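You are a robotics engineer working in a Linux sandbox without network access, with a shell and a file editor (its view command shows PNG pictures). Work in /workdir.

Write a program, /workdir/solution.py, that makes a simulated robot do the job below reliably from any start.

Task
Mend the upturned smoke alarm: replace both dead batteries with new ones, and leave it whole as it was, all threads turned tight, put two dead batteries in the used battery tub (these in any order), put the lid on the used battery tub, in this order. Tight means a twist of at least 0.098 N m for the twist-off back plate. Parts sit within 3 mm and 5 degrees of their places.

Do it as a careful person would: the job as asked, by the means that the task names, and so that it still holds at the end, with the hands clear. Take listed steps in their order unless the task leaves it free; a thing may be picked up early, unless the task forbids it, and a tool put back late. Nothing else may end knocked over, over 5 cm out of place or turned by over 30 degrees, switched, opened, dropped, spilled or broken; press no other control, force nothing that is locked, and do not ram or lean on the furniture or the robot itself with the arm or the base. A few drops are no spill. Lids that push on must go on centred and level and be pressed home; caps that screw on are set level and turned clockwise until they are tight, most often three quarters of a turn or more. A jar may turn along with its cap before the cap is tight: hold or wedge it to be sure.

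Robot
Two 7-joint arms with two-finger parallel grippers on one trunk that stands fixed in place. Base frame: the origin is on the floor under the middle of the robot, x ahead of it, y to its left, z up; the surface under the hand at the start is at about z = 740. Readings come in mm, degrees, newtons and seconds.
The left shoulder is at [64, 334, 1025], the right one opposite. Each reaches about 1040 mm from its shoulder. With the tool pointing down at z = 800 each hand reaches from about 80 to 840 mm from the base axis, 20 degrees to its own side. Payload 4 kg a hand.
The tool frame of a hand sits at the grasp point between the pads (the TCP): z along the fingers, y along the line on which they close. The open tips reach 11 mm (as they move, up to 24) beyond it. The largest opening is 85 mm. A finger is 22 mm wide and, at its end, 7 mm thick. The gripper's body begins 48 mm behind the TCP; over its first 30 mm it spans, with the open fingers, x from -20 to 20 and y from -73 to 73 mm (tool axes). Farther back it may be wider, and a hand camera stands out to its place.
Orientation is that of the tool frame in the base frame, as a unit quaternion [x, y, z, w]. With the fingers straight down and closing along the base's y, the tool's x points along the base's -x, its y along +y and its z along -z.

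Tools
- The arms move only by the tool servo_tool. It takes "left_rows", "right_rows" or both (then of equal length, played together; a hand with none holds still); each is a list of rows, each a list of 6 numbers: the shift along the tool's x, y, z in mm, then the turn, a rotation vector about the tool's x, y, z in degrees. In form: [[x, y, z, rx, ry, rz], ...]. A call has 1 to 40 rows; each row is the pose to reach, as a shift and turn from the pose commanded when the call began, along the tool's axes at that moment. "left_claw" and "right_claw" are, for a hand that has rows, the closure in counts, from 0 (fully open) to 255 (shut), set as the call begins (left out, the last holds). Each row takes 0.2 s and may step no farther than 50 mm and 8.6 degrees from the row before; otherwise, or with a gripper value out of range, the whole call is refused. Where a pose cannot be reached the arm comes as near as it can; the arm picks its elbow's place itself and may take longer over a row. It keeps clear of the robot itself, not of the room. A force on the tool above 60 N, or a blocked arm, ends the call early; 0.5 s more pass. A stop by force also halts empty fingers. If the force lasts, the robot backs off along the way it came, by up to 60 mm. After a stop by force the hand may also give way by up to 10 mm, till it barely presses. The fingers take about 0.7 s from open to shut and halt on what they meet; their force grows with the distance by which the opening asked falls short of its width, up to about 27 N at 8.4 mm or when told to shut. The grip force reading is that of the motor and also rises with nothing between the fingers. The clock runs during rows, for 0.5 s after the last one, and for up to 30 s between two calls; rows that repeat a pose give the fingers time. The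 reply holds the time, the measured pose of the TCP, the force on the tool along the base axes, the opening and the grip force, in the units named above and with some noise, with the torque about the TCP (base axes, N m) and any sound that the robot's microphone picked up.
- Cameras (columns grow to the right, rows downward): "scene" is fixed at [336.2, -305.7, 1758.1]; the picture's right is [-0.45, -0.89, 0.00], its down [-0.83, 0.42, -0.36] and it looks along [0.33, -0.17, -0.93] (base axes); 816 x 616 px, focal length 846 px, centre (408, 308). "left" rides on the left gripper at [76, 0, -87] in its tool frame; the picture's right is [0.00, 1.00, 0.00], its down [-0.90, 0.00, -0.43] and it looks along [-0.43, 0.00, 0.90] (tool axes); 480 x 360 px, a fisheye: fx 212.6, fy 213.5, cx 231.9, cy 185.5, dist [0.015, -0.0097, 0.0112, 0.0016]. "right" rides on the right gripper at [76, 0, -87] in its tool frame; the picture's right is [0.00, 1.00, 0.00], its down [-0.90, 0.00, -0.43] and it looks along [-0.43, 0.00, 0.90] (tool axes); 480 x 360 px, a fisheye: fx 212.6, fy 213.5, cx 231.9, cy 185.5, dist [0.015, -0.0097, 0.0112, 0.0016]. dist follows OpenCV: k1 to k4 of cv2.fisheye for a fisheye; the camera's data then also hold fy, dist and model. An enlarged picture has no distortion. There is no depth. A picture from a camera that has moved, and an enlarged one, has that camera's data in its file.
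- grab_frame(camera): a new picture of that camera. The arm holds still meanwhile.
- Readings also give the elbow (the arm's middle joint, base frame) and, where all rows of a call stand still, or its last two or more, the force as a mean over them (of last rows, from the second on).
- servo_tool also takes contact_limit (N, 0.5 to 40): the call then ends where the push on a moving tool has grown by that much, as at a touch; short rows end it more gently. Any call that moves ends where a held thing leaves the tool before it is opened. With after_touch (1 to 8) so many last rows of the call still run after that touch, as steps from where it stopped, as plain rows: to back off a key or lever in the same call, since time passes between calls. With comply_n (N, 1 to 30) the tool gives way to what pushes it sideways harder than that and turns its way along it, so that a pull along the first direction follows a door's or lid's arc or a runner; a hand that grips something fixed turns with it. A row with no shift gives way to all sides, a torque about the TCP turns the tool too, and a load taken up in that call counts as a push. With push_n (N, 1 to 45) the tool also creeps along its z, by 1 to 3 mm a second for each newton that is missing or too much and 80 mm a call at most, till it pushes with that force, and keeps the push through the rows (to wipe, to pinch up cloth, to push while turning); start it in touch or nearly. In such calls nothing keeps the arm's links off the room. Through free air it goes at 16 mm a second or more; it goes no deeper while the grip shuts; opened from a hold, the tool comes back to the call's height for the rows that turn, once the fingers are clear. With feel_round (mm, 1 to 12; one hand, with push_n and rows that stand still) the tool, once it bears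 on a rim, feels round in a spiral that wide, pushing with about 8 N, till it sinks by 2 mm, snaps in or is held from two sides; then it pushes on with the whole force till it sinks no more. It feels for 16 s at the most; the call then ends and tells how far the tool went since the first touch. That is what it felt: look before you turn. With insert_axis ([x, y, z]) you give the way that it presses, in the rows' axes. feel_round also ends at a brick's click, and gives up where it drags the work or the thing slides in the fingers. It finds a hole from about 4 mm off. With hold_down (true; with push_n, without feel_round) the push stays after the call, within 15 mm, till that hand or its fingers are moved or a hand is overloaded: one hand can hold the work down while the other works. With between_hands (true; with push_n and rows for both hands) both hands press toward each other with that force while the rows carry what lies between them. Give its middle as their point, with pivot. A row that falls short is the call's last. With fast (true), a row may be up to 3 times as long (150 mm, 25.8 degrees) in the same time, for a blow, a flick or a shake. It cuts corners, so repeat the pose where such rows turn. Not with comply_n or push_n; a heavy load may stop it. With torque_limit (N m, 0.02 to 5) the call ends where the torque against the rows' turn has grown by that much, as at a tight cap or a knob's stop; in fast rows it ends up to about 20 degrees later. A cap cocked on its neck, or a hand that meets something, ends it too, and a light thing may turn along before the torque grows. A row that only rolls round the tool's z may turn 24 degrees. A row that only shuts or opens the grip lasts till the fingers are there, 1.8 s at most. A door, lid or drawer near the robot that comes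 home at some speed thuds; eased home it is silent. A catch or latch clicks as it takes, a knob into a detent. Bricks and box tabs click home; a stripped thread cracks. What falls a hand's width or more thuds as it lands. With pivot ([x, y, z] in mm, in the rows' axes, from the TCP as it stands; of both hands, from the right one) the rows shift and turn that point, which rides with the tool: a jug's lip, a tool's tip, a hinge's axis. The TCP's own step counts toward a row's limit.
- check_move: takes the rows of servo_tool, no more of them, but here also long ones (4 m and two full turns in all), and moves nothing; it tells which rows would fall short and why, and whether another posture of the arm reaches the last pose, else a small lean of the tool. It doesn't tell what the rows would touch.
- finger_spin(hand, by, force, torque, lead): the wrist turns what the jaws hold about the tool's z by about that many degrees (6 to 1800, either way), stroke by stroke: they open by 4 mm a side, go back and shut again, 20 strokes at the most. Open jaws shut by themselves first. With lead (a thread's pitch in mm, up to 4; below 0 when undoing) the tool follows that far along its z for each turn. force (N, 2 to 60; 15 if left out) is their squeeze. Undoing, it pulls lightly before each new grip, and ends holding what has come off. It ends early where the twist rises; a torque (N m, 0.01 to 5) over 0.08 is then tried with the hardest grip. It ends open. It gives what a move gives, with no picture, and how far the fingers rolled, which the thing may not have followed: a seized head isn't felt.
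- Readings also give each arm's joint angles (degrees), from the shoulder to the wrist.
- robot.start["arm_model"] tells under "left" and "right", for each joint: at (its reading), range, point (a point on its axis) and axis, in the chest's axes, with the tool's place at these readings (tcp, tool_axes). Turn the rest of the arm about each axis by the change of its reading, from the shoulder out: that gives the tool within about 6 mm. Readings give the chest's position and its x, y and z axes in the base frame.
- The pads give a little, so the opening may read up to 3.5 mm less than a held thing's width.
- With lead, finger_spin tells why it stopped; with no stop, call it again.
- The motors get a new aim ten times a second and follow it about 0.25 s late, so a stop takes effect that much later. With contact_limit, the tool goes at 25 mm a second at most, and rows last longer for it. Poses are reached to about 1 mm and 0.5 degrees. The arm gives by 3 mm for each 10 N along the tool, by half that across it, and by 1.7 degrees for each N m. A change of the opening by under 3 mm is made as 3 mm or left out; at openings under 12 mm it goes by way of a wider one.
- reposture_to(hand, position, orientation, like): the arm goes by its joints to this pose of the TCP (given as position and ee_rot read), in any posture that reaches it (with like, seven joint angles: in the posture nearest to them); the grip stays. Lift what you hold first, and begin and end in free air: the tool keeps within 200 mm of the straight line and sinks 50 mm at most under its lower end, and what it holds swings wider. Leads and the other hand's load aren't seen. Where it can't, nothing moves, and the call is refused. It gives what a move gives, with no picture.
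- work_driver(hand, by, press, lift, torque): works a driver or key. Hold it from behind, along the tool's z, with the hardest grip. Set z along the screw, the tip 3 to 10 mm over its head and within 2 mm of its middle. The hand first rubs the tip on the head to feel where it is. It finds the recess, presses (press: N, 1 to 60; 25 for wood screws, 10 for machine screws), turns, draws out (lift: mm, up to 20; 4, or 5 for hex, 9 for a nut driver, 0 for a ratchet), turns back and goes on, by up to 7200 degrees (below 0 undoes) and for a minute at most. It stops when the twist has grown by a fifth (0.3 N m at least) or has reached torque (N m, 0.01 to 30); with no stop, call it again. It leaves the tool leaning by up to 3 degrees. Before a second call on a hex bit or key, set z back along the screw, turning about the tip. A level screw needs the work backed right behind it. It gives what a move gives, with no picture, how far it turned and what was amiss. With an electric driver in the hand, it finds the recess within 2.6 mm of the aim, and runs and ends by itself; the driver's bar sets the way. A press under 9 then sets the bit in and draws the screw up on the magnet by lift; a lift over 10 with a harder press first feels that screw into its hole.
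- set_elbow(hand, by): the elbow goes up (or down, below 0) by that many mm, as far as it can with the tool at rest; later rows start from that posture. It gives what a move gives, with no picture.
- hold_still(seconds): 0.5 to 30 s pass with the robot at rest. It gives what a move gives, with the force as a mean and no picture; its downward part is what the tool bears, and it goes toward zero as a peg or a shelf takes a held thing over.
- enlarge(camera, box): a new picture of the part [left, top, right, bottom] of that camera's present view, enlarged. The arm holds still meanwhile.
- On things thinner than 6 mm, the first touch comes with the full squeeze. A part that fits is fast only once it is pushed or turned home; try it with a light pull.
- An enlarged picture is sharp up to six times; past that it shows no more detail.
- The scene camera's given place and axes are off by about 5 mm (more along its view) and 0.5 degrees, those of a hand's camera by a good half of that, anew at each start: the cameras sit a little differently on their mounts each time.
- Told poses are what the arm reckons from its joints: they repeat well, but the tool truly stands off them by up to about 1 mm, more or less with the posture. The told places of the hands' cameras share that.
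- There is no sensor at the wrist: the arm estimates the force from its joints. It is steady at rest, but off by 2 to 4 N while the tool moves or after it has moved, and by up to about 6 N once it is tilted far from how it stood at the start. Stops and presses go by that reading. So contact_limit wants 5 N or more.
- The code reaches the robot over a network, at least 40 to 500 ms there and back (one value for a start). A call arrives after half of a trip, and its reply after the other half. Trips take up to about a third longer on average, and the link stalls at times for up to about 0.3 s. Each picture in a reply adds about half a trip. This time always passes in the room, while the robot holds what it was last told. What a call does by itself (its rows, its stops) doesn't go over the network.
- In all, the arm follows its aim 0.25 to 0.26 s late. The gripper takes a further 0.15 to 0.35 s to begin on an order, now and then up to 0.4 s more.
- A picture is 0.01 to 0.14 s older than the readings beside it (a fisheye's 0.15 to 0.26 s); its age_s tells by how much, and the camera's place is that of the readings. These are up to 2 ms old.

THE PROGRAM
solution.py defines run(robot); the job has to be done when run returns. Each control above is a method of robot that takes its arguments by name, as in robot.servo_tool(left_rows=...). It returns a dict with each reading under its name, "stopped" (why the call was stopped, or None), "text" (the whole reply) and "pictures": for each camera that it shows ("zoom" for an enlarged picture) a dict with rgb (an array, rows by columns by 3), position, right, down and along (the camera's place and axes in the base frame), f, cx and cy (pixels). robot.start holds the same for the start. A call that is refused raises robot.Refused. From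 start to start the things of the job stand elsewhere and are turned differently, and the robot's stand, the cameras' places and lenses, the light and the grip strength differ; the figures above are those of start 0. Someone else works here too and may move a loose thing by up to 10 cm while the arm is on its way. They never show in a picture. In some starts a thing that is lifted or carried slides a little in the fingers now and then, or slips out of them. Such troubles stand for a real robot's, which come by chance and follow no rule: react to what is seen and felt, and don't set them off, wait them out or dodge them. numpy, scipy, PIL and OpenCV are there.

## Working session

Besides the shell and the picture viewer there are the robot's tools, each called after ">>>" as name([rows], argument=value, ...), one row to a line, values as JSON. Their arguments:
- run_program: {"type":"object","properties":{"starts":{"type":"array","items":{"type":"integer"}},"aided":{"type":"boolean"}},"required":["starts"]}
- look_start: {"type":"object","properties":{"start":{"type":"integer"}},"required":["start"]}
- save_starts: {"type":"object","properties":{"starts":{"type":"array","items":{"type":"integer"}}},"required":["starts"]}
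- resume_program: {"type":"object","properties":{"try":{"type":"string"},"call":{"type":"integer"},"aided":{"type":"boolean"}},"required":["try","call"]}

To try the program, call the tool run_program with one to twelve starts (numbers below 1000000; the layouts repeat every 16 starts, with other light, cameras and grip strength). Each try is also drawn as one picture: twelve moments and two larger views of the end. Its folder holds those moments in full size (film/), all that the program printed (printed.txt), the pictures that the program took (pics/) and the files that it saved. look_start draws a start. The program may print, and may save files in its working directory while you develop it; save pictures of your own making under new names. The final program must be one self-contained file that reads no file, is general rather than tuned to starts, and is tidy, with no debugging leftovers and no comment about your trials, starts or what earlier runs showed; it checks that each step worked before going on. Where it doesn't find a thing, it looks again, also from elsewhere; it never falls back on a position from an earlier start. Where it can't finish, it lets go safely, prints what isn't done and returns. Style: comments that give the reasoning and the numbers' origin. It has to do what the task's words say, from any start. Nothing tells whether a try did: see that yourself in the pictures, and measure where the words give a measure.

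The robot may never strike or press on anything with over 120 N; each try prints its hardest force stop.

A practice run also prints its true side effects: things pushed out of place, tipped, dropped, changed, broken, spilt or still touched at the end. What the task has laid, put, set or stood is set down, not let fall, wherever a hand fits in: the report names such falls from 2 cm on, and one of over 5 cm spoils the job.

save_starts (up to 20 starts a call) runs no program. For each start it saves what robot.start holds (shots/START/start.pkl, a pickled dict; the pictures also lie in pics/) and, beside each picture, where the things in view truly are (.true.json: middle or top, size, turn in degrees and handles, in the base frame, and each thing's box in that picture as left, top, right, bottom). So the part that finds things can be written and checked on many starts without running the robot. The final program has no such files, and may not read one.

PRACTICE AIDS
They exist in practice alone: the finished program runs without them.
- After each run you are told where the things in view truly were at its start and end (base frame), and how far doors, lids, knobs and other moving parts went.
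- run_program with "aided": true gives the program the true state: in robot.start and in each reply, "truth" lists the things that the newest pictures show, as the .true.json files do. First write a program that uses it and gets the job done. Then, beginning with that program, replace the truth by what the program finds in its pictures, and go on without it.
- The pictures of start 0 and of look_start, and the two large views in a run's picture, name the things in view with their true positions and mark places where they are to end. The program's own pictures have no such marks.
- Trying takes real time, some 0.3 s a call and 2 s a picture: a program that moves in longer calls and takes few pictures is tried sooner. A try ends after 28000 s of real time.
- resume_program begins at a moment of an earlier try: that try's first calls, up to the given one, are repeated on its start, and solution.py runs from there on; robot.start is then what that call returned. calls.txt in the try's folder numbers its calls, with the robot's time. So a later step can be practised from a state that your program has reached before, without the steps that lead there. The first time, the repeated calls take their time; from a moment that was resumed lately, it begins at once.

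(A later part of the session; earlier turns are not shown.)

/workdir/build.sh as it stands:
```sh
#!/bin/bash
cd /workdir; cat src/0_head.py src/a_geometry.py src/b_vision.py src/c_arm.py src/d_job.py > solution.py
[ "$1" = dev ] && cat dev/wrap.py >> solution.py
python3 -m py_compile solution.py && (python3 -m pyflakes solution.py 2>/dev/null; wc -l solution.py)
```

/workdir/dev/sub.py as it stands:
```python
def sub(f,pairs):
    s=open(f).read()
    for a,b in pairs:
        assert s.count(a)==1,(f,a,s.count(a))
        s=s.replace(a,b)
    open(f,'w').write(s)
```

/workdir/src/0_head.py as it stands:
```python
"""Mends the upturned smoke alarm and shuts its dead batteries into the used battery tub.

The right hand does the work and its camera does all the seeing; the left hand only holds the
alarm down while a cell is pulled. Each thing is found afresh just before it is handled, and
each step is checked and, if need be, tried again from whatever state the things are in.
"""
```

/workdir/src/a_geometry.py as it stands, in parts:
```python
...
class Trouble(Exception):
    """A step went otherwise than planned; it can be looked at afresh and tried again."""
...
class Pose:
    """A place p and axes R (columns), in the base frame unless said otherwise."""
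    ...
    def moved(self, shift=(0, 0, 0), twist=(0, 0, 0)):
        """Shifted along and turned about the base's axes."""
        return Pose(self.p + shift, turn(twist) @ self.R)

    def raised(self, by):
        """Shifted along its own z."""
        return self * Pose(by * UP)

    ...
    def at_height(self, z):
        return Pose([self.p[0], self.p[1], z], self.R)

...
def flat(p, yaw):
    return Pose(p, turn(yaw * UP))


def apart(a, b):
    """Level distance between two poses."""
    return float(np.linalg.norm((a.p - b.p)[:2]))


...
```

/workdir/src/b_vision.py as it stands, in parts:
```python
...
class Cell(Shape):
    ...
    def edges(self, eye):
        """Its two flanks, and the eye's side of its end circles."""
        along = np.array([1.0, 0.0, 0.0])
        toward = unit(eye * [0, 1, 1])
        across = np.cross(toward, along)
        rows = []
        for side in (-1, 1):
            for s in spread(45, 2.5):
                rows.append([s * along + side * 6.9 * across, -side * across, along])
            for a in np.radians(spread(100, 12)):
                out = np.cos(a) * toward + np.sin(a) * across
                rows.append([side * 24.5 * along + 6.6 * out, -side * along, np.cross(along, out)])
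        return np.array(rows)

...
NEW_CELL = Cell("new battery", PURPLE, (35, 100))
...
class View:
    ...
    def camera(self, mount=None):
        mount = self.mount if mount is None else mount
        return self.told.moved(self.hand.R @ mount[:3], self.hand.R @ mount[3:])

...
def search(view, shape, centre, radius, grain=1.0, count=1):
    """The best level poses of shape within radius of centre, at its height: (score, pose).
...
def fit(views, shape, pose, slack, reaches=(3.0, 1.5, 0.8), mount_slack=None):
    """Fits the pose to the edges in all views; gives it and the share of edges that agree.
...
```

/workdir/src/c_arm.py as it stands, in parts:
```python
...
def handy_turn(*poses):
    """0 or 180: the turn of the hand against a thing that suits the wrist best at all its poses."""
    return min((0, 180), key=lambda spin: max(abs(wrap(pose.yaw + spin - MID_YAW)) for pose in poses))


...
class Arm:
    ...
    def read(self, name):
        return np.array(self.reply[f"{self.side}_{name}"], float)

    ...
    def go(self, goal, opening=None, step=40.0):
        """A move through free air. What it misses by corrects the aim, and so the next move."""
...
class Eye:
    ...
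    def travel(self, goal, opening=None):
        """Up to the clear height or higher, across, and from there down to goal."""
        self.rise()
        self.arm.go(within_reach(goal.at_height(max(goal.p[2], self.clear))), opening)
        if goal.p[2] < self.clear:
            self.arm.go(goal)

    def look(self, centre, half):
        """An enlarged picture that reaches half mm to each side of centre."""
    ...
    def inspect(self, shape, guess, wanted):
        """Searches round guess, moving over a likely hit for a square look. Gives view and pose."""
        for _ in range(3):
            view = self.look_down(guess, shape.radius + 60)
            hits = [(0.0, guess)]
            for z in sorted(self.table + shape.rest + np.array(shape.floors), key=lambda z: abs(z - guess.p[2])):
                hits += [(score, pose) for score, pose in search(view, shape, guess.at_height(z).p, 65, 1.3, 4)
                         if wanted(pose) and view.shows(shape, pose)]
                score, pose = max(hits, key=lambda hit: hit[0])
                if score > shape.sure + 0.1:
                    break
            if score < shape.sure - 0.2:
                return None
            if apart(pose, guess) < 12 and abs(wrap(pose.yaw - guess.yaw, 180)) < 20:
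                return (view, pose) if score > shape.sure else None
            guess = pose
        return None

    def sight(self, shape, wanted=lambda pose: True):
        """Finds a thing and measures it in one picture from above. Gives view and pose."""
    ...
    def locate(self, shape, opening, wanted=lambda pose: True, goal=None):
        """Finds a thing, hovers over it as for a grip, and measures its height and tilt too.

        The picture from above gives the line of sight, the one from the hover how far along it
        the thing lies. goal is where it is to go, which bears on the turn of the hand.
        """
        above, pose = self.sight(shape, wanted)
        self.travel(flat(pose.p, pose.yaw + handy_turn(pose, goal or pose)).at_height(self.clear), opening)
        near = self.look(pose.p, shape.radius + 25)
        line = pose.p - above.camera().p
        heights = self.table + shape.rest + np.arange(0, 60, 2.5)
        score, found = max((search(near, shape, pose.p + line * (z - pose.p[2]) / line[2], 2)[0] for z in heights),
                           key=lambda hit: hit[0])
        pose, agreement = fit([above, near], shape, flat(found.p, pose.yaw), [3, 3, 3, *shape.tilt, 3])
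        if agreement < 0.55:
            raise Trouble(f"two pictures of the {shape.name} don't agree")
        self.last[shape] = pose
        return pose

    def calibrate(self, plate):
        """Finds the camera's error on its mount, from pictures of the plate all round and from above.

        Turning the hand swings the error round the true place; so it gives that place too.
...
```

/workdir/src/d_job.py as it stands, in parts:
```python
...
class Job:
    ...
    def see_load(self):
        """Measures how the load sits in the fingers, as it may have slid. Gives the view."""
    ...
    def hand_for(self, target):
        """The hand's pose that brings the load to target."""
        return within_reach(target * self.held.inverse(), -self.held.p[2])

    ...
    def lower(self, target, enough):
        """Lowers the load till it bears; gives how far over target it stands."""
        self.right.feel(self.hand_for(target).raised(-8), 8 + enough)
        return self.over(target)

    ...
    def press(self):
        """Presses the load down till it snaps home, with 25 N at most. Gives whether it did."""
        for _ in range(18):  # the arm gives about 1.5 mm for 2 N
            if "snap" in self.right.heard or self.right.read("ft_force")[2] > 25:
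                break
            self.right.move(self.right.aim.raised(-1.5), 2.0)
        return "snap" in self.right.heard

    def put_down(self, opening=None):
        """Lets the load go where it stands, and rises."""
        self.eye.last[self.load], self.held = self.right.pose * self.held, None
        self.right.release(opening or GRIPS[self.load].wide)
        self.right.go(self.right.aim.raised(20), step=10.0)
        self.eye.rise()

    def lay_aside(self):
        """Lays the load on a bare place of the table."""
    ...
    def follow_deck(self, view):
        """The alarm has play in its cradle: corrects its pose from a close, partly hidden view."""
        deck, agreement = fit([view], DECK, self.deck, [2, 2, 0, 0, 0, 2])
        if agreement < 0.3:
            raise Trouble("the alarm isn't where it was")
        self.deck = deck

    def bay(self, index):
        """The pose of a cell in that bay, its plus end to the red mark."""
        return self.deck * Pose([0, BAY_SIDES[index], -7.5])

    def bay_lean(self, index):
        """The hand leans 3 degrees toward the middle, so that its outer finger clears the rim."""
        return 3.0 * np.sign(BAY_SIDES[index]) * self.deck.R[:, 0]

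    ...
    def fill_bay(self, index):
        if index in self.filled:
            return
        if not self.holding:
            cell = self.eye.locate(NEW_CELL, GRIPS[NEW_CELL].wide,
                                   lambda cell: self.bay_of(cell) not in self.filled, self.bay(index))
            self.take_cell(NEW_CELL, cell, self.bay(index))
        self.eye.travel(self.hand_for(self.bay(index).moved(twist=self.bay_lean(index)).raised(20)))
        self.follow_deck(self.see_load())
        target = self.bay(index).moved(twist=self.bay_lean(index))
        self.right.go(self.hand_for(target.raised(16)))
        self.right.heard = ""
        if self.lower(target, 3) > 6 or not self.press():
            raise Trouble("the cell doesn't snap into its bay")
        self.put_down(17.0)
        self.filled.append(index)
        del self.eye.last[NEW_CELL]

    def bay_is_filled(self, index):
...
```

```bash
cd /workdir && python3 - <<'E'
exec(open('dev/sub.py').read())
sub('src/b_vision.py',[("side * 24.5 * along + 6.6 * out","side * 24.5 * along + 6.0 * out"),
("\"\"\"Its two flanks, and the eye's side of its end circles.\"\"\"","\"\"\"Its two flanks, and the eye's side of its rounded ends.\"\"\"")])
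sub('src/c_arm.py',[
("""                score, pose = max(hits, key=lambda hit: hit[0])
                if score > shape.sure + 0.1:
""","""                # Of two twins, such as the cells, the one at the guess is meant.
                score, pose = max(hits, key=lambda hit: hit[0] + 0.15 * (apart(hit[1], guess) < 12))
                if score > shape.sure + 0.1:
"""),
("""        above, pose = self.sight(shape, wanted)
        self.travel(flat(pose.p, pose.yaw + handy_turn(pose, goal or pose)).at_height(self.clear), opening)
        near = self.look(pose.p, shape.radius + 25)
        line = pose.p - above.camera().p
        heights = self.table + shape.rest + np.arange(0, 60, 2.5)
        score, found = max((search(near, shape, pose.p + line * (z - pose.p[2]) / line[2], 2)[0] for z in heights),
                           key=lambda hit: hit[0])
        pose, agreement = fit([above, near], shape, flat(found.p, pose.yaw), [3, 3, 3, *shape.tilt, 3])
        if agreement < 0.55:
            raise Trouble(f"two pictures of the {shape.name} don't agree")
""","""        above, pose = self.sight(shape, wanted)
        views = []
        if isinstance(shape, Cell):  # its flanks tell its height only when seen from the side too
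            across = self.arm.aim.R[:, 1]
            self.travel(self.arm.aim.moved(-np.copysign(70, across[0]) * across))
            views.append(self.look(pose.p, shape.radius + 25))
        self.travel(flat(pose.p, pose.yaw + handy_turn(pose, goal or pose)).at_height(self.clear), opening)
        views.append(self.look(pose.p, shape.radius + 25))
        line = pose.p - above.camera().p
        places = [pose.p + line * (z - pose.p[2]) / line[2] for z in self.table + shape.rest + np.arange(0, 60, 2.5)]
        place = max(places, key=lambda place: sum(search(view, shape, place, 1)[0][0] for view in views))
        pose, agreement = fit([above] + views, shape, flat(place, pose.yaw), [3, 3, 3, *shape.tilt, 3],
                              (3.0, 3.0, 1.5, 0.8))
        if agreement < 0.5:
            raise Trouble(f"the pictures of the {shape.name} don't agree")
"""),
])
sub('src/d_job.py',[
("""        self.follow_deck(self.see_load())
        target = self.bay(index).moved(twist=self.bay_lean(index))
        self.right.go(self.hand_for(target.raised(16)))
        self.right.heard = ""
        if self.lower(target, 3) > 6 or not self.press():
            raise Trouble("the cell doesn't snap into its bay")
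        self.put_down(17.0)
        self.filled.append(index)
        del self.eye.last[NEW_CELL]
""","""        self.follow_deck(self.eye.look(self.deck.p, 70))
        self.right.heard = ""
        # The bay leaves 1.2 mm at each end, and the cell may have slid: if it catches, feel along.
        for shift in (0, -1.2, 1.2, -2.4, 2.4):
            target = (self.bay(index) * Pose([shift, 0, 0])).moved(twist=self.bay_lean(index))
            self.right.go(self.hand_for(target.raised(18)), step=10.0)
            if self.lower(target, 5) < 5 and self.press():
                self.put_down(17.0)
                self.filled.append(index)
                del self.eye.last[NEW_CELL]
                return
        self.lay_aside()
        raise Trouble("the cell doesn't snap into its bay")
"""),
])
E
./build.sh dev; grep -n "heard" runs/024_start3[4689]/log.txt | sed 's/.*heard/heard/' | sort | uniq -c;  awk '/> seat_plate/{p=1} /> plate_is_seated/{p=0} p' runs/024_start34/log.txt | grep -A30 "> see_load" | cut -c1-200; grep -A8 "> grip back" runs/024_start40/log.txt | head -3; grep -c "inspect new" runs/024_start40/log.txt; grep -B3 "> survey" runs/024_start40/log.txt | cut -c1-100
```

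```text
1217 solution.py
      8 heard: pop
     12 heard: snap
> see_load
      #182 view 40
    fit back plate 1 [ 751.  -469.7  805. ] y-59.8 l[-0.7 -0.4] q0.98  TRUE d=[-0.   0.3  1. ] dy=0.2 tilt 1
    fit back plate 1 [ 750.8 -469.4  804.4] y-59.8 l[-0.3 -0.2] q0.98  TRUE d=[-0.2  0.6  0.4] dy=0.2 tilt 1
    fit back plate 1 [ 752.8 -473.4  808.3] y-59.9 l[0.1 0. ] q0.44  TRUE d=[ 1.8 -3.4  4.3] dy=0.1 tilt 1
    fit back plate 1 [ 747.8 -465.5  806.7] y-59.9 l[-1.1 -0.7] q0.23  TRUE d=[-3.2  4.5  2.7] dy=0.1 tilt 1
<  see_load 
   held [ -0.4  -0.6 -18.7] y-180.0 l[-0.   0.6]  TRUE d=[-0.   0.3  1. ] dy=0.2 tilt 1
    fit rim 1 [ 750.7 -469.4  790.4] y-89.6 l[0. 0.] q0.47  TRUE d=[-0.3  0.6 19.4] dy=0.4 tilt 0
      #183 t366 r [ 750.3 -469.3  822. ] y120.2 F [0.1 0.1 0.3] Tz 0.1 op 54.0   
> lower [ 750.7 -469.4  795.8] y-59.6 l[0. 0.] 2
> feel [ 750.  -469.5  806.5] y120.3 l[0.5 0.3] 10
      #184 t367 r [ 750.7 -469.9  819.6] y120.3 F [0.7 1.2 1.9] Tz 0.13 op 54.0 {'contact_limit': 6} (right hand): the force on the tool changed by as muc 
      #185 t369 r [ 750.6 -469.5  822. ] y120.1 F [ 0.8  1.5 -0.7] Tz 0.06 op 54.0   
      #186 t371 r [ 750.3 -470.   818.1] y120.4 F [ 1.3  1.3 -0.6] Tz -0.02 op 54.0 {'contact_limit': 6} (right hand): the force on the tool changed by as muc 
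<  feel 11.60
<  lower 3.59
      #187 t389 r [ 750.2 -469.4  815.5] y120.8 F [-0.9 -1.8  8.1] Tz 0.06 op 54.0 {'push_n': 10, 'feel_round': 3}  
> see_load
      #188 view 41
    fit back plate 1 [ 750.1 -468.7  795.9] y-59.2 l[-0.4  0.3] q0.98  TRUE d=[0.1 0.3 0.9] dy=-0.2 tilt 0
    fit back plate 1 [ 750.  -468.5  795.4] y-59.2 l[-0.1  0.5] q0.98  TRUE d=[-0.   0.5  0.4] dy=-0.2 tilt 0
    fit back plate 1 [ 752.7 -472.8  796.6] y-59.2 l[0.2 0.6] q0.38  TRUE d=[ 2.7 -3.8  1.6] dy=-0.2 tilt 0
    fit back plate 1 [ 748.5 -465.9  797.2] y-59.2 l[0.1 0.6] q0.23  TRUE d=[-1.5  3.1  2.2] dy=-0.2 tilt 0
<  see_load 
   held [  0.6  -0.4 -19.6] y180.0 l[-0.   0.5]  TRUE d=[0.1 0.3 0.9] dy=-0.2 tilt 0
> put_down
      #189 t391 r [ 750.2 -469.4  815.5] y120.8 F [-0.9 -1.8  8.3] Tz 0.07 op 54.0   
      #190 t393 r [ 750.2 -469.4  815.5] y120.8 F [ 0.3  0.4 -0.4] Tz 0.07 op 62.8 {'right_claw': 66}  
      #191 t394 r [ 750.2 -469.4  815.5] y120.8 F [ 0.3  0.4 -0.4] Tz 0.07 op 62.8   
      #192 t396 r [ 748.7 -466.8  827.9] y119.8 F [ 1.4  0.  -1.2] Tz -0.09 op 62.8   
      #193 t397 r [ 750.6 -469.5  835.3] y120.8 F [ 0.8  2.1 -3.1] Tz 0.01 op 62.8   
      #194 t399 r [ 750.7 -469.3  849.9] y120.8 F [-0.6  0.4 -1.8] Tz -0.03 op 62.8   
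> grip back plate [ 650.1 -418.9  795.3] y-90.0 l[-0.3  0.1] [ 650.2 -419.1  795.2] y-89.9 l[0. 0.]
      #35 t61 r [ 650.  -418.3  848.6] y90.2 F [0.6 1.1 0. ] Tz -0.17 op 63.2 {'right_claw': 66}  
      #36 t62 r [ 649.8 -418.8  830.2] y89.6 F [ 0.8 -0.6  0.8] Tz -0.15 op 63.2   
13
> measure_up
      #1 t4 l [ 376.    99.9 1040. ] y129.9 F [ 1.5 -0.7 -1.5] Tz 0.04 op 0.0 {'left_claw': 255}  
> survey 0
--
      #163 view 51
      #164 t253 r [ 546.  -513.3  849.4] y78.9 F [ 0.  -0.2  0.1] Tz 0.08 op 44.9 {'right_claw': 120
      #165 view 52
> survey 0
--
      #184 view 63
      #185 t275 r [ 544.5 -511.9  849.6] y78.7 F [ 0.1  0.9 -0.7] Tz 0.0 op 44.9 {'right_claw': 120}
      #186 view 64
> survey 85
```

```bash
cd /workdir && ls && cat build.sh && wc -l src/* solution.py && cat dev/sum.sh
```

```text
__pycache__
build.sh
dev
m0.png
m1.png
m2.png
m3.png
pics
runs
shots
solution.py
src
start0
v.png
v1.png
#!/bin/bash
cd /workdir; cat src/0_head.py src/a_geometry.py src/b_vision.py src/c_arm.py src/d_job.py > solution.py
[ "$1" = dev ] && cat dev/wrap.py >> solution.py
python3 -m py_compile solution.py && (python3 -m pyflakes solution.py 2>/dev/null; wc -l solution.py)
     6 src/0_head.py
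    94 src/a_geometry.py
   327 src/b_vision.py
   296 src/c_arm.py
   432 src/d_job.py
  1217 solution.py
  2372 total
#!/bin/bash
for d in /workdir/runs/$1_start*; do echo "== $(basename $d) $(tail -n1 $d/log.txt)"; grep -h "TROUBLE\|Traceback\|Error" $d/log.txt | sort | uniq -c | cut -c1-140; grep -c "> survey" $d/log.txt | tr '\n' ' '; grep -c "> inspect" $d/log.txt | tr '\n' ' '; grep "<  lower" $d/log.txt | awk '{printf "%s ",$3}'; grep "table" $d/log.txt | cut -c1-16; done
```

```bash
cd /workdir && cat src/0_head.py src/a_geometry.py src/b_vision.py
```

```text
"""Mends the upturned smoke alarm and shuts its dead batteries into the used battery tub.

The right hand does the work and its camera does all the seeing; the left hand only holds the
alarm down while a cell is pulled. Each thing is found afresh just before it is handled, and
each step is checked and, if need be, tried again from whatever state the things are in.
"""
from collections import namedtuple

import cv2
import numpy as np
from scipy.ndimage import gaussian_filter1d
from scipy.optimize import least_squares
from scipy.spatial.transform import Rotation


class Trouble(Exception):
    """A step went otherwise than planned; it can be looked at afresh and tried again."""


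# ---------------------------------------------------------------------------- geometry

UP = np.array([0.0, 0.0, 1.0])


def turn(vector):
    """Rotation matrix of a rotation vector in degrees."""
    return Rotation.from_rotvec(vector, degrees=True).as_matrix()


def turn_vector(matrix):
    return Rotation.from_matrix(matrix).as_rotvec(degrees=True)


def unit(vector):
    return vector / np.linalg.norm(vector, axis=-1, keepdims=True)


def wrap(angle, period=360.0):
    return (angle + period / 2) % period - period / 2


class Pose:
    """A place p and axes R (columns), in the base frame unless said otherwise."""

    def __init__(self, p, R=np.eye(3)):
        self.p, self.R = np.array(p, float), np.array(R, float)

    def __mul__(self, other):
        return Pose(self.at(other.p), self.R @ other.R)

    def inverse(self):
        return Pose(-self.p @ self.R, self.R.T)

    def at(self, points):
        return np.asarray(points, float) @ self.R.T + self.p

    def moved(self, shift=(0, 0, 0), twist=(0, 0, 0)):
        """Shifted along and turned about the base's axes."""
        return Pose(self.p + shift, turn(twist) @ self.R)

    def raised(self, by):
        """Shifted along its own z."""
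        return self * Pose(by * UP)

    def spun(self, by):
        """Turned about its own z."""
        return self * flat([0, 0, 0], by)

    def at_height(self, z):
        return Pose([self.p[0], self.p[1], z], self.R)

    @property
    def yaw(self):
        return float(np.degrees(np.arctan2(self.R[1, 0] - self.R[0, 1], self.R[0, 0] + self.R[1, 1])))

    @property
    def lean(self):
        """The level rotation vector that follows the yaw."""
        return turn_vector(self.R @ turn(-self.yaw * UP))

    @property
    def tilt(self):
        return float(np.linalg.norm(self.lean))


def flat(p, yaw):
    return Pose(p, turn(yaw * UP))


def apart(a, b):
    """Level distance between two poses."""
    return float(np.linalg.norm((a.p - b.p)[:2]))


def patch(pose, xs, ys, z=0.0, grain=0.5):
    """A grid of places over the ranges xs and ys, in the plane at z of pose's frame."""
    x, y = (np.arange(low, high + grain / 2, grain) for low, high in (xs, ys))
    return pose.at(np.stack(np.broadcast_arrays(x[:, None], y[None, :], float(z)), axis=-1))


# ---------------------------------------------------------------------------- shapes
# A shape is a set of edge points, each a row of place, normal and tangent. The normal points
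# to the side where the shape's tint is stronger. Tints are weights on log R, G and B, so an
# edge's contrast depends neither on the brightness nor on the camera's colour cast.
# All sizes are the things' own, measured in pictures rectified to their planes.

GREY = (0.3, 0.5, 0.2)
RED = (1.0, -1.0, 0.0)
BLUE = (0.0, -1.0, 1.0)
GREEN = (0.0, 1.0, -1.0)
PURPLE = (0.5, -1.0, 0.5)
BROWN = (1.0, 0.0, -1.0)


def outline(half_x, half_y, corner, sign, centre=(0, 0, 0), gap=2.0):
    """Edge points round a rectangle with round corners; sign 1 is stronger outside."""
    rows = []
    for quarter in range(4):
        R = turn(90 * quarter * UP)
        a, b = (half_x, half_y) if quarter % 2 == 0 else (half_y, half_x)
        straight, arc = 2 * (b - corner), corner * np.pi / 2
        for s in spread(straight, gap):
            rows.append([R @ [a, s, 0], R[:, 0], R[:, 1]])
        for s in spread(arc, gap):
            A = turn((45 + 90 * s / arc) * UP)
            rows.append([R @ ([a - corner, b - corner, 0] + corner * A[:, 0]), R @ A[:, 0], R @ A[:, 1]])
    rows = np.array(rows)
    rows[:, 0] += centre
    rows[:, 1] *= sign
    return rows


def spread(length, gap):
    """Evenly spaced places along a stretch of that length, about its middle."""
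    count = int(round(length / gap))
    return (np.arange(count) - (count - 1) / 2) * length / max(count, 1)


def arcs(radius, half_angle, sign, gap=2.5):
    """Edge points on two opposite arcs about the x axis."""
    angles = spread(2 * half_angle, np.degrees(gap / radius))
    frames = [turn((a + end) * UP) for end in (0, 180) for a in angles]
    return np.array([[radius * A[:, 0], sign * A[:, 0], A[:, 1]] for A in frames])


class Shape:
    """A thing as the camera knows it, with x along its length."""

    tint = GREY
    hues = None  # range of its hue in degrees (0 is red, 90 blue); None for a colourless thing
    core = (38, 19)  # half sizes of the part whose colour is tested
    sure = 0.6  # a search score that other things on the table don't reach
    faint = False  # it may show lighter or darker than its ground
    floors = (0, 13, 26, 38, 51)  # heights of what it may lie on, from the table to the alarm
    tilt = (8, 8)  # how far it may lie askew, in degrees about x and y

    def __init__(self, name, radius, rest, points=None):
        """radius bounds it; rest is the height of its origin over what it lies on."""
        self.name, self.radius, self.rest, self.points = name, radius, rest, points

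    def edges(self, eye):
        return self.points

    def sketch(self):
        """The edges by which it is searched for."""
        return self.edges(1e4 * UP)

    def front(self, view, pose):
        """A measure that is larger for the true pose than for the half-turned one."""
        return 0.0


class Plate(Shape):
    """z = 0 on its top face: the middle hole, two oval holes and the two bayonet slots."""

    def __init__(self):
        ovals = [outline(4.25, 2.05, 2.05, 1, (x, 0, 0), 1.5) for x in (-27.0, 27.0)]
        super().__init__("back plate", 47, 5.0, np.concatenate(
            ovals + [outline(10.65, 10.65, 10.65, 1, gap=1.5), arcs(38.5, 18, -1), arcs(43.5, 18, 1)]))

    def front(self, view, pose):
        """The ripple of the words OPEN and LOCK, which stand along its +y side."""
        line = view.sample(GREY, patch(pose, (-19, 19), (18, 20.5), grain=0.3)).mean(axis=1)
        return np.std(gaussian_filter1d(line, 1) - gaussian_filter1d(line, 8))


class Deck(Shape):
    """The open alarm, z = 0 on the two red and two dark squares by its bays; and its rim."""

    sure, floors, tilt = 0.56, (0,), (0, 0)

    def __init__(self):
        squares = [outline(3.95, 4.45, 0, 1, (x, y, 0), 1.5) for x in (-32.2, 32.2) for y in (-14.6, 14.6)]
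        self.rim = Shape("rim", 52, 0, np.concatenate([outline(49.9, 49.9, 49.9, -1, (0, 0, 2.7), 6.0),
                                                       outline(47.7, 47.7, 47.7, 1, (0, 0, 2.7), 6.0)]))
        super().__init__("open alarm", 52, 50.6, np.concatenate(squares + [self.rim.points]))

    def sketch(self):
        """The squares are too fine to search by: the rim, and the cross of cell well and finger channel."""
        well, channel = outline(26.2, 21.8, 0, 1), outline(12.4, 35.0, 0, 1)
        return np.concatenate([well[np.abs(well[:, 0, 0]) > 12.4], channel[np.abs(channel[:, 0, 1]) > 21.8],
                               outline(51.0, 51.0, 51.0, -1, gap=4.0)])

    def front(self, view, pose):
        """The red plus marks lie toward +x."""
        return np.nanmean(view.sample(RED, patch(pose, (28, 36), (-19, 19))))


class Tub(Shape):
    """z = 0 on the clear tub's rim, which shows as a bright band."""

    sure, faint, floors, tilt = 0.88, True, (0,), (0, 0)

    def __init__(self):
        super().__init__("tub", 52, 35.2, np.concatenate([outline(44.85, 25.85, 9.0, -1),
                                                          outline(42.45, 23.3, 6.5, 1, gap=4.0)]))

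    def sketch(self):
        return outline(43.7, 24.6, 7.5, 1)


class Lid(Shape):
    """z = 0 on its top: the outline and the white label."""

    tint, hues, core, sure = GREEN, (-125, -75), (45, 27), 0.45

    def __init__(self):
        super().__init__("lid", 56, 11.0, outline(48.2, 29.1, 2.7, -1, gap=3.0))
        self.label = outline(29.9, 10.1, 0, 1, gap=3.0)

    def edges(self, eye):
        """The outline runs along the foot of each side that faces the eye."""
        rows = self.points.copy()
        rows[np.sum((rows[:, 0] - eye) * rows[:, 1], axis=1) > 0, 0, 2] -= self.rest
        return np.concatenate([rows, self.label])


class Cell(Shape):
    """An AA cell, its sleeve 49 by 13.8 mm, the origin on its axis."""

    core, sure, tilt = (21, 4), 0.45, (0, 4)

    def __init__(self, name, tint, hues):
        super().__init__(name, 27, 7.0)
        self.tint, self.hues = tint, hues

    def edges(self, eye):
        """Its two flanks, and the eye's side of its rounded ends."""
        along = np.array([1.0, 0.0, 0.0])
        toward = unit(eye * [0, 1, 1])
        across = np.cross(toward, along)
        rows = []
        for side in (-1, 1):
            for s in spread(45, 2.5):
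                rows.append([s * along + side * 6.9 * across, -side * across, along])
            for a in np.radians(spread(100, 12)):
                out = np.cos(a) * toward + np.sin(a) * across
                rows.append([side * 24.5 * along + 6.0 * out, -side * along, np.cross(along, out)])
        return np.array(rows)

    def front(self, view, pose):
        """The light band marks the plus end, toward +x."""
        return np.nanmedian(view.sample((1, 0, 0), patch(pose, (14, 22), (-4, 4), 5)))


PLATE, DECK, TUB, LID = Plate(), Deck(), Tub(), Lid()
NEW_CELL = Cell("new battery", PURPLE, (35, 100))
DEAD_CELL = Cell("dead battery", BROWN, (-70, -5))


# ---------------------------------------------------------------------------- seeing

def camera_pose(picture):
    return Pose(picture["position"], np.c_[picture["right"], picture["down"], picture["along"]])


class View:
    """One enlarged picture of the right hand's camera, with the hand's pose at that moment.

    mount is the camera's error on its mount (shift, then turn, in the hand's axes) and cast the
    table's log colour. All views share these two arrays, which are filled in as they are learnt.
    """

    def __init__(self, picture, hand, mount, cast):
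        self.log = np.log(np.asarray(picture["rgb"], np.float32) + 12)  # 12 calms the dark's grain
        self.f = picture["f"]
        self.middle = np.array([picture["cx"], picture["cy"]]) - 0.5
        self.told, self.hand, self.mount, self.cast = camera_pose(picture), hand, mount, cast

    def camera(self, mount=None):
        mount = self.mount if mount is None else mount
        return self.told.moved(self.hand.R @ mount[:3], self.hand.R @ mount[3:])

    def project(self, points, mount=None):
        q = self.camera(mount).inverse().at(points)
        return self.middle + self.f * q[..., :2] / np.maximum(q[..., 2:], 1.0)

    def sample(self, tint, points):
        """The tint at a grid of places in the room; NaN outside the picture."""
        pixels = self.project(points).astype(np.float32)
        return cv2.remap(self.log @ np.float32(tint), pixels, None, cv2.INTER_LINEAR, borderValue=np.nan)

    def share(self, hues, pose, half_sizes):
        """The share of a rectangle whose hue lies in that range."""
        points = patch(pose, *[(-half, half) for half in half_sizes])
        red, blue = (np.nan_to_num(self.sample(tint, points) - self.cast @ tint) for tint in (RED, BLUE))
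        hue = np.degrees(np.arctan2(blue, red))
        # White plastic stays within 0.1 of the table's colour; the palest colours are 0.2 off.
        return float(np.mean((np.hypot(red, blue) > 0.15) & (hue >= hues[0]) & (hue <= hues[1])))

    def shows(self, shape, pose):
        """Whether the colour at pose suits the shape. A colourless one must just not be the green lid."""
        if shape.hues is None:
            return self.share(LID.hues, pose, shape.core) < 0.4
        return self.share(shape.hues, pose, shape.core) > 0.55

    def slopes(self, tint, centre, half, grain):
        """Tint gradient per mm on a level square, half cells to each side; axis 0 is x, axis 1 is y."""
        span = (-half * grain, half * grain)
        tints = self.sample(tint, patch(Pose(centre), span, span, grain=grain / 2))
        smooth = cv2.GaussianBlur(tints, (0, 0), 1.6)[::2, ::2]
        return np.nan_to_num(np.stack(np.gradient(smooth, grain), axis=-1))

    def plain(self, centre, radius, limit):
        """Whether the table is bare that far round centre: no fine detail stronger than limit."""
        span = (-radius, radius)
        grey = self.sample(GREY, patch(Pose(centre), span, span, grain=1.0))
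        detail = np.nan_to_num(cv2.GaussianBlur(grey, (0, 0), 0.8) - cv2.GaussianBlur(grey, (0, 0), 2.0))
        disc = np.hypot(*np.mgrid[-radius:radius + 1, -radius:radius + 1]) <= radius
        return np.sum(disc & (np.abs(detail) > limit)) < 20


def doubled(vectors):
    """Level vectors with their angle doubled, so that opposite ones become equal."""
    x, y = vectors[..., 0], vectors[..., 1]
    return np.stack([x * x - y * y, 2 * x * y], axis=-1)


def search(view, shape, centre, radius, grain=1.0, count=1):
    """The best level poses of shape within radius of centre, at its height: (score, pose).

    The score, 0 to 1, is the mean agreement of the picture's edge directions with the shape's.
    """
    border = int(shape.radius / grain) + 3
    half = int(radius / grain) + border
    slopes = view.slopes(shape.tint, centre, half, grain)
    code, soft = np.asarray, 0.02  # a soft shadow counts for little, a real edge fully
    if shape.faint:
        code, soft = doubled, 0.005 ** 2
        slopes = cv2.GaussianBlur(doubled(slopes), (0, 0), 1.5 / grain)
    field = (slopes / (np.linalg.norm(slopes, axis=-1, keepdims=True) + soft)).astype(np.float32)
    edges = shape.sketch()
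    best = np.full((2 * (half - border) + 1,) * 2, -1.0)
    best_yaw = np.zeros_like(best)
    for yaw in np.arange(0, 180, np.degrees(2.2 * grain / shape.radius)):
        R = turn(yaw * UP)[:2, :2]
        cells = np.round(edges[:, 0, :2] @ R.T / grain).astype(int) + border
        stencil = np.zeros((2 * border + 1,) * 2 + (2,), np.float32)
        np.add.at(stencil, (cells[:, 0], cells[:, 1]), code(edges[:, 1, :2] @ R.T) / len(edges))
        score = cv2.matchTemplate(field, stencil, cv2.TM_CCORR)
        best_yaw[score > best] = yaw
        best = np.maximum(best, score)
    found = []
    for _ in range(count):
        i, j = np.unravel_index(np.argmax(best), best.shape)
        offset = grain * np.array([i - half + border, j - half + border, 0])
        found.append((float(best[i, j]), flat(centre + offset, best_yaw[i, j])))
        cv2.circle(best, (int(j), int(i)), int(12 / grain), -1.0, -1)
    return found


def measure_edges(view, shape, pose, reach):
    """Looks across each edge point, reach mm to both sides, for the picture's own edge.

    Gives the shape's points, the pixels found, the direction across the edge (scaled to mm per
    pixel), and how far to trust each.
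    """
    eye = view.camera().p
    edges = shape.edges(pose.inverse().at(eye))
    place, normal, tangent = pose.at(edges[:, 0]), edges[:, 1] @ pose.R.T, edges[:, 2] @ pose.R.T
    pixel = np.linalg.norm(pose.p - eye) / view.f
    steps = np.arange(-reach - 1.0, reach + 1.01, 0.1)
    lines = place[:, None] + normal[:, None] * steps[:, None]
    profile = np.mean([view.sample(shape.tint, lines + s * tangent[:, None]) for s in (-0.5, 0, 0.5)], axis=0)
    slope = np.nan_to_num(gaussian_filter1d(profile, max(0.3, pixel) / 0.1, axis=1, order=1)) / 0.1
    peak = np.argmax(slope * np.exp(-0.5 * (steps / reach) ** 2), axis=1)
    rows = np.arange(len(peak))
    for _ in range(4):  # the weighting only chose the peak; climb to its true top
        peak = np.clip(peak, 1, len(steps) - 2)
        peak += np.argmax([slope[rows, peak + d] for d in (-1, 0, 1)], axis=0) - 1
    strength = np.where(np.abs(steps[peak]) <= reach, np.maximum(slope[rows, peak], 0), 0)
    run = unit(view.project(place + 0.1 * tangent) - view.project(place))
    across = np.stack([run[:, 1], -run[:, 0]], axis=1) * pixel
    return edges[:, 0], view.project(lines[rows, peak]), across, strength ** 2 / (strength ** 2 + 0.03 ** 2)


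def fit(views, shape, pose, slack, reaches=(3.0, 1.5, 0.8), mount_slack=None):
    """Fits the pose to the edges in all views; gives it and the share of edges that agree.

    slack is how far the pose may be off: mm along and degrees about its own axes. With
    mount_slack the camera's mount is fitted too.
    """
    scale = np.r_[slack, np.zeros(6) if mount_slack is None else mount_slack]
    mount, mount_before = views[0].mount, views[0].mount.copy()
    free = scale > 0
    x = np.zeros(free.sum())

    def unpack(x):
        change = np.zeros(12)
        change[free] = x * scale[free]
        return pose * Pose(change[:3], turn(change[3:6])), mount_before + change[6:]

    def misses(x):
        now, now_mount = unpack(x)
        return np.concatenate([np.sum((view.project(now.at(points), now_mount) - pixels) * across, axis=1)
                               for view, (points, pixels, across, _) in zip(views, seen)])

    for reach in reaches:
        seen = [measure_edges(view, shape, unpack(x)[0], reach) for view in views]
        trust = np.concatenate([s[3] for s in seen])
        for _ in range(2):  # reweighting makes stray edges count for little
            weight = np.sqrt(trust / (1 + (misses(x) / (0.3 * reach)) ** 2)) / 0.5
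            x = least_squares(lambda x: np.r_[weight * misses(x), x], x, method="lm").x
        mount[:] = unpack(x)[1]
    return unpack(x)[0], float(np.mean(trust * (np.abs(misses(x)) < 0.5)))
```

```bash
cd /workdir && cat src/c_arm.py
```

```text
# ---------------------------------------------------------------------------- the arms
# Hands are planned in an upright frame: the tool's frame turned half round its y, so that z runs
# from the fingers to the wrist. The camera then sits 76 mm out on the hand's -x side.

FLIP = np.diag([-1.0, 1.0, -1.0])
LEFT_SHOULDER = np.array([64.0, 334.0, 1025.0])
RIGHT_SHOULDER = LEFT_SHOULDER * [1, -1, 1]
MID_YAW = 152.0  # the middle of the yaws that the wrist can take over the table


def tip(opening):
    """How far the fingertips reach past the TCP: they swing on links 57.5 mm long."""
    return np.sqrt(57.5 ** 2 - (opening / 2 - 5.5) ** 2) - 33.0


def handy_turn(*poses):
    """0 or 180: the turn of the hand against a thing that suits the wrist best at all its poses."""
    return min((0, 180), key=lambda spin: max(abs(wrap(pose.yaw + spin - MID_YAW)) for pose in poses))


def within_reach(hand, below=0.0):
    """Leans the right hand toward its shoulder, about a point below the TCP, as far as needed.

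    By the arm model the wrist's centre lies 310 mm behind the TCP and reaches about 725 mm.
    """
    pivot = hand.raised(-below).p
    step = Pose(pivot, turn(0.5 * unit(np.cross(UP, RIGHT_SHOULDER - pivot)))) * Pose(-pivot)
    for _ in range(50):
        if np.linalg.norm(hand.raised(310).p - RIGHT_SHOULDER) > 720:
            hand = step * hand
    return hand


class Arm:
    """One arm, moved by poses in the base frame.

    Rows count from the pose last commanded, which is never told: aim is the estimate of it.
    """

    def __init__(self, robot, side):
        self.robot, self.side, self.reply = robot, side, robot.start
        self.aim = self.pose
        self.width = 0.0  # of what the jaws hold
        self.heard = ""

    def read(self, name):
        return np.array(self.reply[f"{self.side}_{name}"], float)

    @property
    def pose(self):
        return Pose(self.read("position"), Rotation.from_quat(self.read("ee_rot")).as_matrix() @ FLIP)

    def play(self, poses, opening=None, **options):
        """One call of servo_tool. Gives whether it ran to its end."""
        steps = [self.aim.inverse() * pose for pose in poses]
        options[f"{self.side}_rows"] = [np.r_[FLIP @ s.p, FLIP @ turn_vector(s.R)].tolist() for s in steps]
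        if opening is not None:  # 0 counts are 85.4 mm, and each count shuts by 0.337 mm
            options[f"{self.side}_claw"] = int(np.clip(round((85.4 - opening) / 0.337), 0, 255)) if opening else 255
        self.reply = self.robot.servo_tool(**options)
        self.heard += " ".join(line for line in self.reply["text"].splitlines() if "heard" in line)
        stopped = self.reply["stopped"] or ""
        self.aim = self.pose if stopped or "push_n" in options else poses[-1]
        if self.width and ("left the tool" in stopped or self.read("opening") < self.width - 4):
            self.width = 0.0
            raise Trouble("it slipped out of the fingers")
        if stopped and not options.keys() & {"contact_limit", "push_n"}:
            raise Trouble(stopped)
        return not stopped

    def move(self, goal, step, opening=None, **options):
        """A straight move in rows of step mm and 8 degrees, then two rows of rest.

        The yaw changes on the side that the wrist can go. Gives whether it got there.
        """
        start = self.aim
        shift, lean = goal.p - start.p, goal.lean - start.lean
        swing = wrap(goal.yaw - MID_YAW) - wrap(start.yaw - MID_YAW)
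        count = int(max(np.linalg.norm(shift) / step, (abs(swing) + np.linalg.norm(lean)) / 8)) + 1
        poses = [flat(start.p + t * shift, start.yaw + t * swing).moved(twist=start.lean + t * lean)
                 for t in np.minimum(np.arange(1, count + 3) / count, 1)]
        # 20 rows keep each call's turn under 180 degrees
        return all(self.play(poses[i:i + 20], opening, **options) for i in range(0, len(poses), 20))

    def go(self, goal, opening=None, step=40.0):
        """A move through free air. What it misses by corrects the aim, and so the next move."""
        for _ in range(3):
            self.move(goal, min(step, 30.0) if self.width else step, opening)
            miss, twist = self.pose.p - goal.p, turn_vector(self.pose.R @ goal.R.T)
            if np.linalg.norm(miss) < 2 and np.linalg.norm(twist) < 1.5:
                self.aim = goal.moved(miss / 2, twist / 2)  # half of a small miss is friction's chance
                return
            self.aim = self.pose
            if np.linalg.norm(self.read("ft_force")) > 12:  # twice what the estimate may be off
                break
        raise Trouble(f"the {self.side} hand doesn't get to {np.round(goal.p)}")

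    def feel(self, goal, enough):
        """Goes slowly toward goal till it touches; gives how far short it stands, along its z.

        The force estimate can fake a touch, so one that is more than enough short is tried again.
        """
        for again in (False, True):
            if again:
                self.move(self.aim.raised(3), 3.0)
            self.move(goal, 3.0, contact_limit=6)
            short = (goal.inverse() * self.pose).p[2]
            if short <= enough:
                break
        return short

    def shut(self, width):
        """Grips a thing of that width; the pads' give makes it read up to 3.5 mm less."""
        self.play([self.aim], 0)
        if not width - 3.5 < self.read("opening") < width + 2.5:
            raise Trouble(f"the jaws met {self.read('opening'):.0f} mm instead of {width:.0f}")
        self.width = width

    def release(self, opening):
        """Takes all push off the thing and opens."""
        self.width = 0.0
        self.move(self.pose, 5.0)
        self.play([self.aim], opening)
        self.play([self.aim] * 2)


# ---------------------------------------------------------------------------- finding things

class Eye:
    """The right hand's camera, and the ways of finding things with it."""

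    AREA = np.array([[330.0, -720.0], [790.0, -150.0]])  # where the right hand can work on the table

    def __init__(self, robot, arm):
        self.robot, self.arm = robot, arm
        self.lens = robot.start["pictures"]["right"]
        self.on_hand = arm.pose.inverse() * camera_pose(self.lens)
        self.mount, self.cast = np.zeros(6), np.zeros(3)
        self.table = 740.0  # as the task tells it, till it has been felt
        self.overview = []
        self.last = {}  # where each shape was last known to be

    @property
    def clear(self):
        """The TCP's height for travel: fingers and load pass 25 mm over the closed alarm."""
        return self.table + 110

    def rise(self):
        if self.arm.aim.p[2] < self.clear - 5:
            self.arm.go(within_reach(self.arm.aim.at_height(self.clear)), step=20.0)

    def travel(self, goal, opening=None):
        """Up to the clear height or higher, across, and from there down to goal."""
        self.rise()
        self.arm.go(within_reach(goal.at_height(max(goal.p[2], self.clear))), opening)
        if goal.p[2] < self.clear:
            self.arm.go(goal)

    def look(self, centre, half):
        """An enlarged picture that reaches half mm to each side of centre."""
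        q = (self.arm.pose * self.on_hand).inverse().at(centre)
        f, off_axis = self.lens["f"], np.hypot(q[0], q[1]) + 1e-6
        middle = [self.lens["cx"], self.lens["cy"]] + f * np.arctan2(off_axis, q[2]) * q[:2] / off_axis
        size, frame = f * np.arctan(half / np.linalg.norm(q)), np.array(self.lens["rgb"].shape[1::-1])
        box = np.r_[np.clip(middle - size, 0, frame - 60), np.clip(middle + size, 60, frame)]
        reply = self.robot.enlarge(camera="right", box=[int(side) for side in box])
        return View(reply["pictures"]["zoom"], self.arm.pose, self.mount, self.cast)

    def look_down(self, pose, half):
        """A picture from over pose, the hand so far aside that neither fingers nor load hide it."""
        place = np.r_[np.clip(pose.p[:2], *self.AREA), self.clear]
        # Small changes of the opening are dropped, so empty jaws wait at 45 mm, far from any grip's.
        self.travel(flat(place, pose.yaw + handy_turn(pose)) * Pose([90, 0, 0]), None if self.arm.width else 45)
        return self.look(pose.p, half)

    def survey(self, shift):
        """Six pictures from 350 mm up that cover the area; shift varies where they are taken."""
        self.overview = []
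        for y in (-620 + shift, -450 + shift, -280 + shift):
            self.travel(flat([600 - shift / 2, y + 76, self.table + 260], 90))
            for x in (470, 730):
                centre = np.array([x, y + 30, self.table])
                self.overview.append((self.look(centre, 200), centre))
        colours = np.concatenate([view.log[::8, ::8].reshape(-1, 3) for view, _ in self.overview])
        self.cast[:] = np.median(colours - colours[:, 1:2], axis=0)  # most of it all is table

    def leads(self, shape, wanted):
        """The three likeliest places of shape in the survey's pictures."""
        hits = [(score, pose) for view, centre in self.overview for floor in shape.floors[::2]
                for score, pose in search(view, shape, centre + (floor + shape.rest) * UP, 135, 1.5, 3)
                if score > shape.sure - 0.15 and wanted(pose) and view.shows(shape, pose)]
        leads = []
        for _, pose in sorted(hits, key=lambda hit: -hit[0]):
            if all(apart(pose, lead) > 40 for lead in leads):
                leads.append(pose)
        return leads[:3]

    def guesses(self, shape, wanted):
        """Where to look: where it was, round about there, then wherever new surveys suggest."""
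        first = [self.last[shape]] if shape in self.last else self.leads(shape, wanted)
        yield from first
        for near in first[:1]:
            yield from (near.moved(turn(angle * UP) @ [85, 0, 0]) for angle in range(0, 360, 60))
        for shift in (0, 85):
            self.survey(shift)
            yield from self.leads(shape, wanted)

    def inspect(self, shape, guess, wanted):
        """Searches round guess, moving over a likely hit for a square look. Gives view and pose."""
        for _ in range(3):
            view = self.look_down(guess, shape.radius + 60)
            hits = [(0.0, guess)]
            for z in sorted(self.table + shape.rest + np.array(shape.floors), key=lambda z: abs(z - guess.p[2])):
                hits += [(score, pose) for score, pose in search(view, shape, guess.at_height(z).p, 65, 1.3, 4)
                         if wanted(pose) and view.shows(shape, pose)]
                # Of two twins, such as the cells, the one at the guess is meant.
                score, pose = max(hits, key=lambda hit: hit[0] + 0.15 * (apart(hit[1], guess) < 12))
                if score > shape.sure + 0.1:
                    break
            if score < shape.sure - 0.2:
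                return None
            if apart(pose, guess) < 12 and abs(wrap(pose.yaw - guess.yaw, 180)) < 20:
                return (view, pose) if score > shape.sure else None
            guess = pose
        return None

    def sight(self, shape, wanted=lambda pose: True):
        """Finds a thing and measures it in one picture from above. Gives view and pose."""
        for guess in self.guesses(shape, wanted):
            found = self.inspect(shape, guess, wanted)
            if found:
                view, pose = found
                pose = fit([view], shape, pose, [3, 3, 0, 0, 0, 3])[0]
                self.last[shape] = max(pose, pose.spun(180), key=lambda pose: shape.front(view, pose))
                return view, self.last[shape]
        raise Trouble(f"the {shape.name} is nowhere to be seen")

    def locate(self, shape, opening, wanted=lambda pose: True, goal=None):
        """Finds a thing, hovers over it as for a grip, and measures its height and tilt too.

        The picture from above gives the line of sight, the one from the hover how far along it
        the thing lies. goal is where it is to go, which bears on the turn of the hand.
        """
        above, pose = self.sight(shape, wanted)
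        views = []
        if isinstance(shape, Cell):  # its flanks tell its height only when seen from the side too
            across = self.arm.aim.R[:, 1]
            self.travel(self.arm.aim.moved(-np.copysign(70, across[0]) * across))
            views.append(self.look(pose.p, shape.radius + 25))
        self.travel(flat(pose.p, pose.yaw + handy_turn(pose, goal or pose)).at_height(self.clear), opening)
        views.append(self.look(pose.p, shape.radius + 25))
        line = pose.p - above.camera().p
        places = [pose.p + line * (z - pose.p[2]) / line[2] for z in self.table + shape.rest + np.arange(0, 60, 2.5)]
        place = max(places, key=lambda place: sum(search(view, shape, place, 1)[0][0] for view in views))
        pose, agreement = fit([above] + views, shape, flat(place, pose.yaw), [3, 3, 3, *shape.tilt, 3],
                              (3.0, 3.0, 1.5, 0.8))
        if agreement < 0.5:
            raise Trouble(f"the pictures of the {shape.name} don't agree")
        self.last[shape] = pose
        return pose

    def calibrate(self, plate):
        """Finds the camera's error on its mount, from pictures of the plate all round and from above.

        Turning the hand swings the error round the true place; so it gives that place too.
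        """
        views, hits = [], []
        for yaw, height in ((15, 0), (105, 0), (195, 0), (285, 0), (150, 75)):
            self.travel(flat(plate.p, yaw).at_height(self.clear + height), 85)
            views.append(self.look(plate.p, 65))
            hits.append(search(views[-1], PLATE, plate.p, 20)[0][1].p)
        views.append(self.look_down(plate, 65))
        centre = np.mean(hits[:4], axis=0)
        self.mount[:3] += np.mean([(centre - hit) @ view.hand.R for view, hit in zip(views[:4], hits)], axis=0)
        # The task puts a hand camera's error at about 3 mm and 0.3 degrees.
        plate, agreement = fit(views, PLATE, flat(centre, plate.yaw), [3, 3, 0, 0, 0, 3],
                               (3.0, 3.0, 1.5, 0.8), [3, 3, 3, 0.4, 0.4, 0.4])
        if agreement < 0.7:
            self.mount[:] = 0
            raise Trouble("the pictures of the plate don't agree")
        self.last[PLATE] = plate
        return plate

    def free_spot(self, near, avoid):
        """A bare place on the table for a thing and the fingers, close to near and 60 mm from avoid."""
        spots = [near.moved(turn(angle * UP) @ [radius, 0, 0]).at_height(self.table)
                 for radius in range(140, 340, 25) for angle in sorted(range(0, 360, 15), key=lambda a: abs(a - 180))]
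        for spot in spots:
            inside = np.all(spot.p[:2] > self.AREA[0] + 50) and np.all(spot.p[:2] < self.AREA[1] - 50)
            view = min(self.overview, key=lambda station: np.linalg.norm(station[1] - spot.p))[0]
            if inside and all(apart(spot, other) > 60 for other in avoid) and view.plain(spot.p, 72, 0.03):
                if self.look_down(spot, 100).plain(spot.p, 60, 0.07):  # from close by, shadows reach 0.04
                    return spot
                avoid = avoid + [spot]
        raise Trouble("there is no bare place on the table")
```

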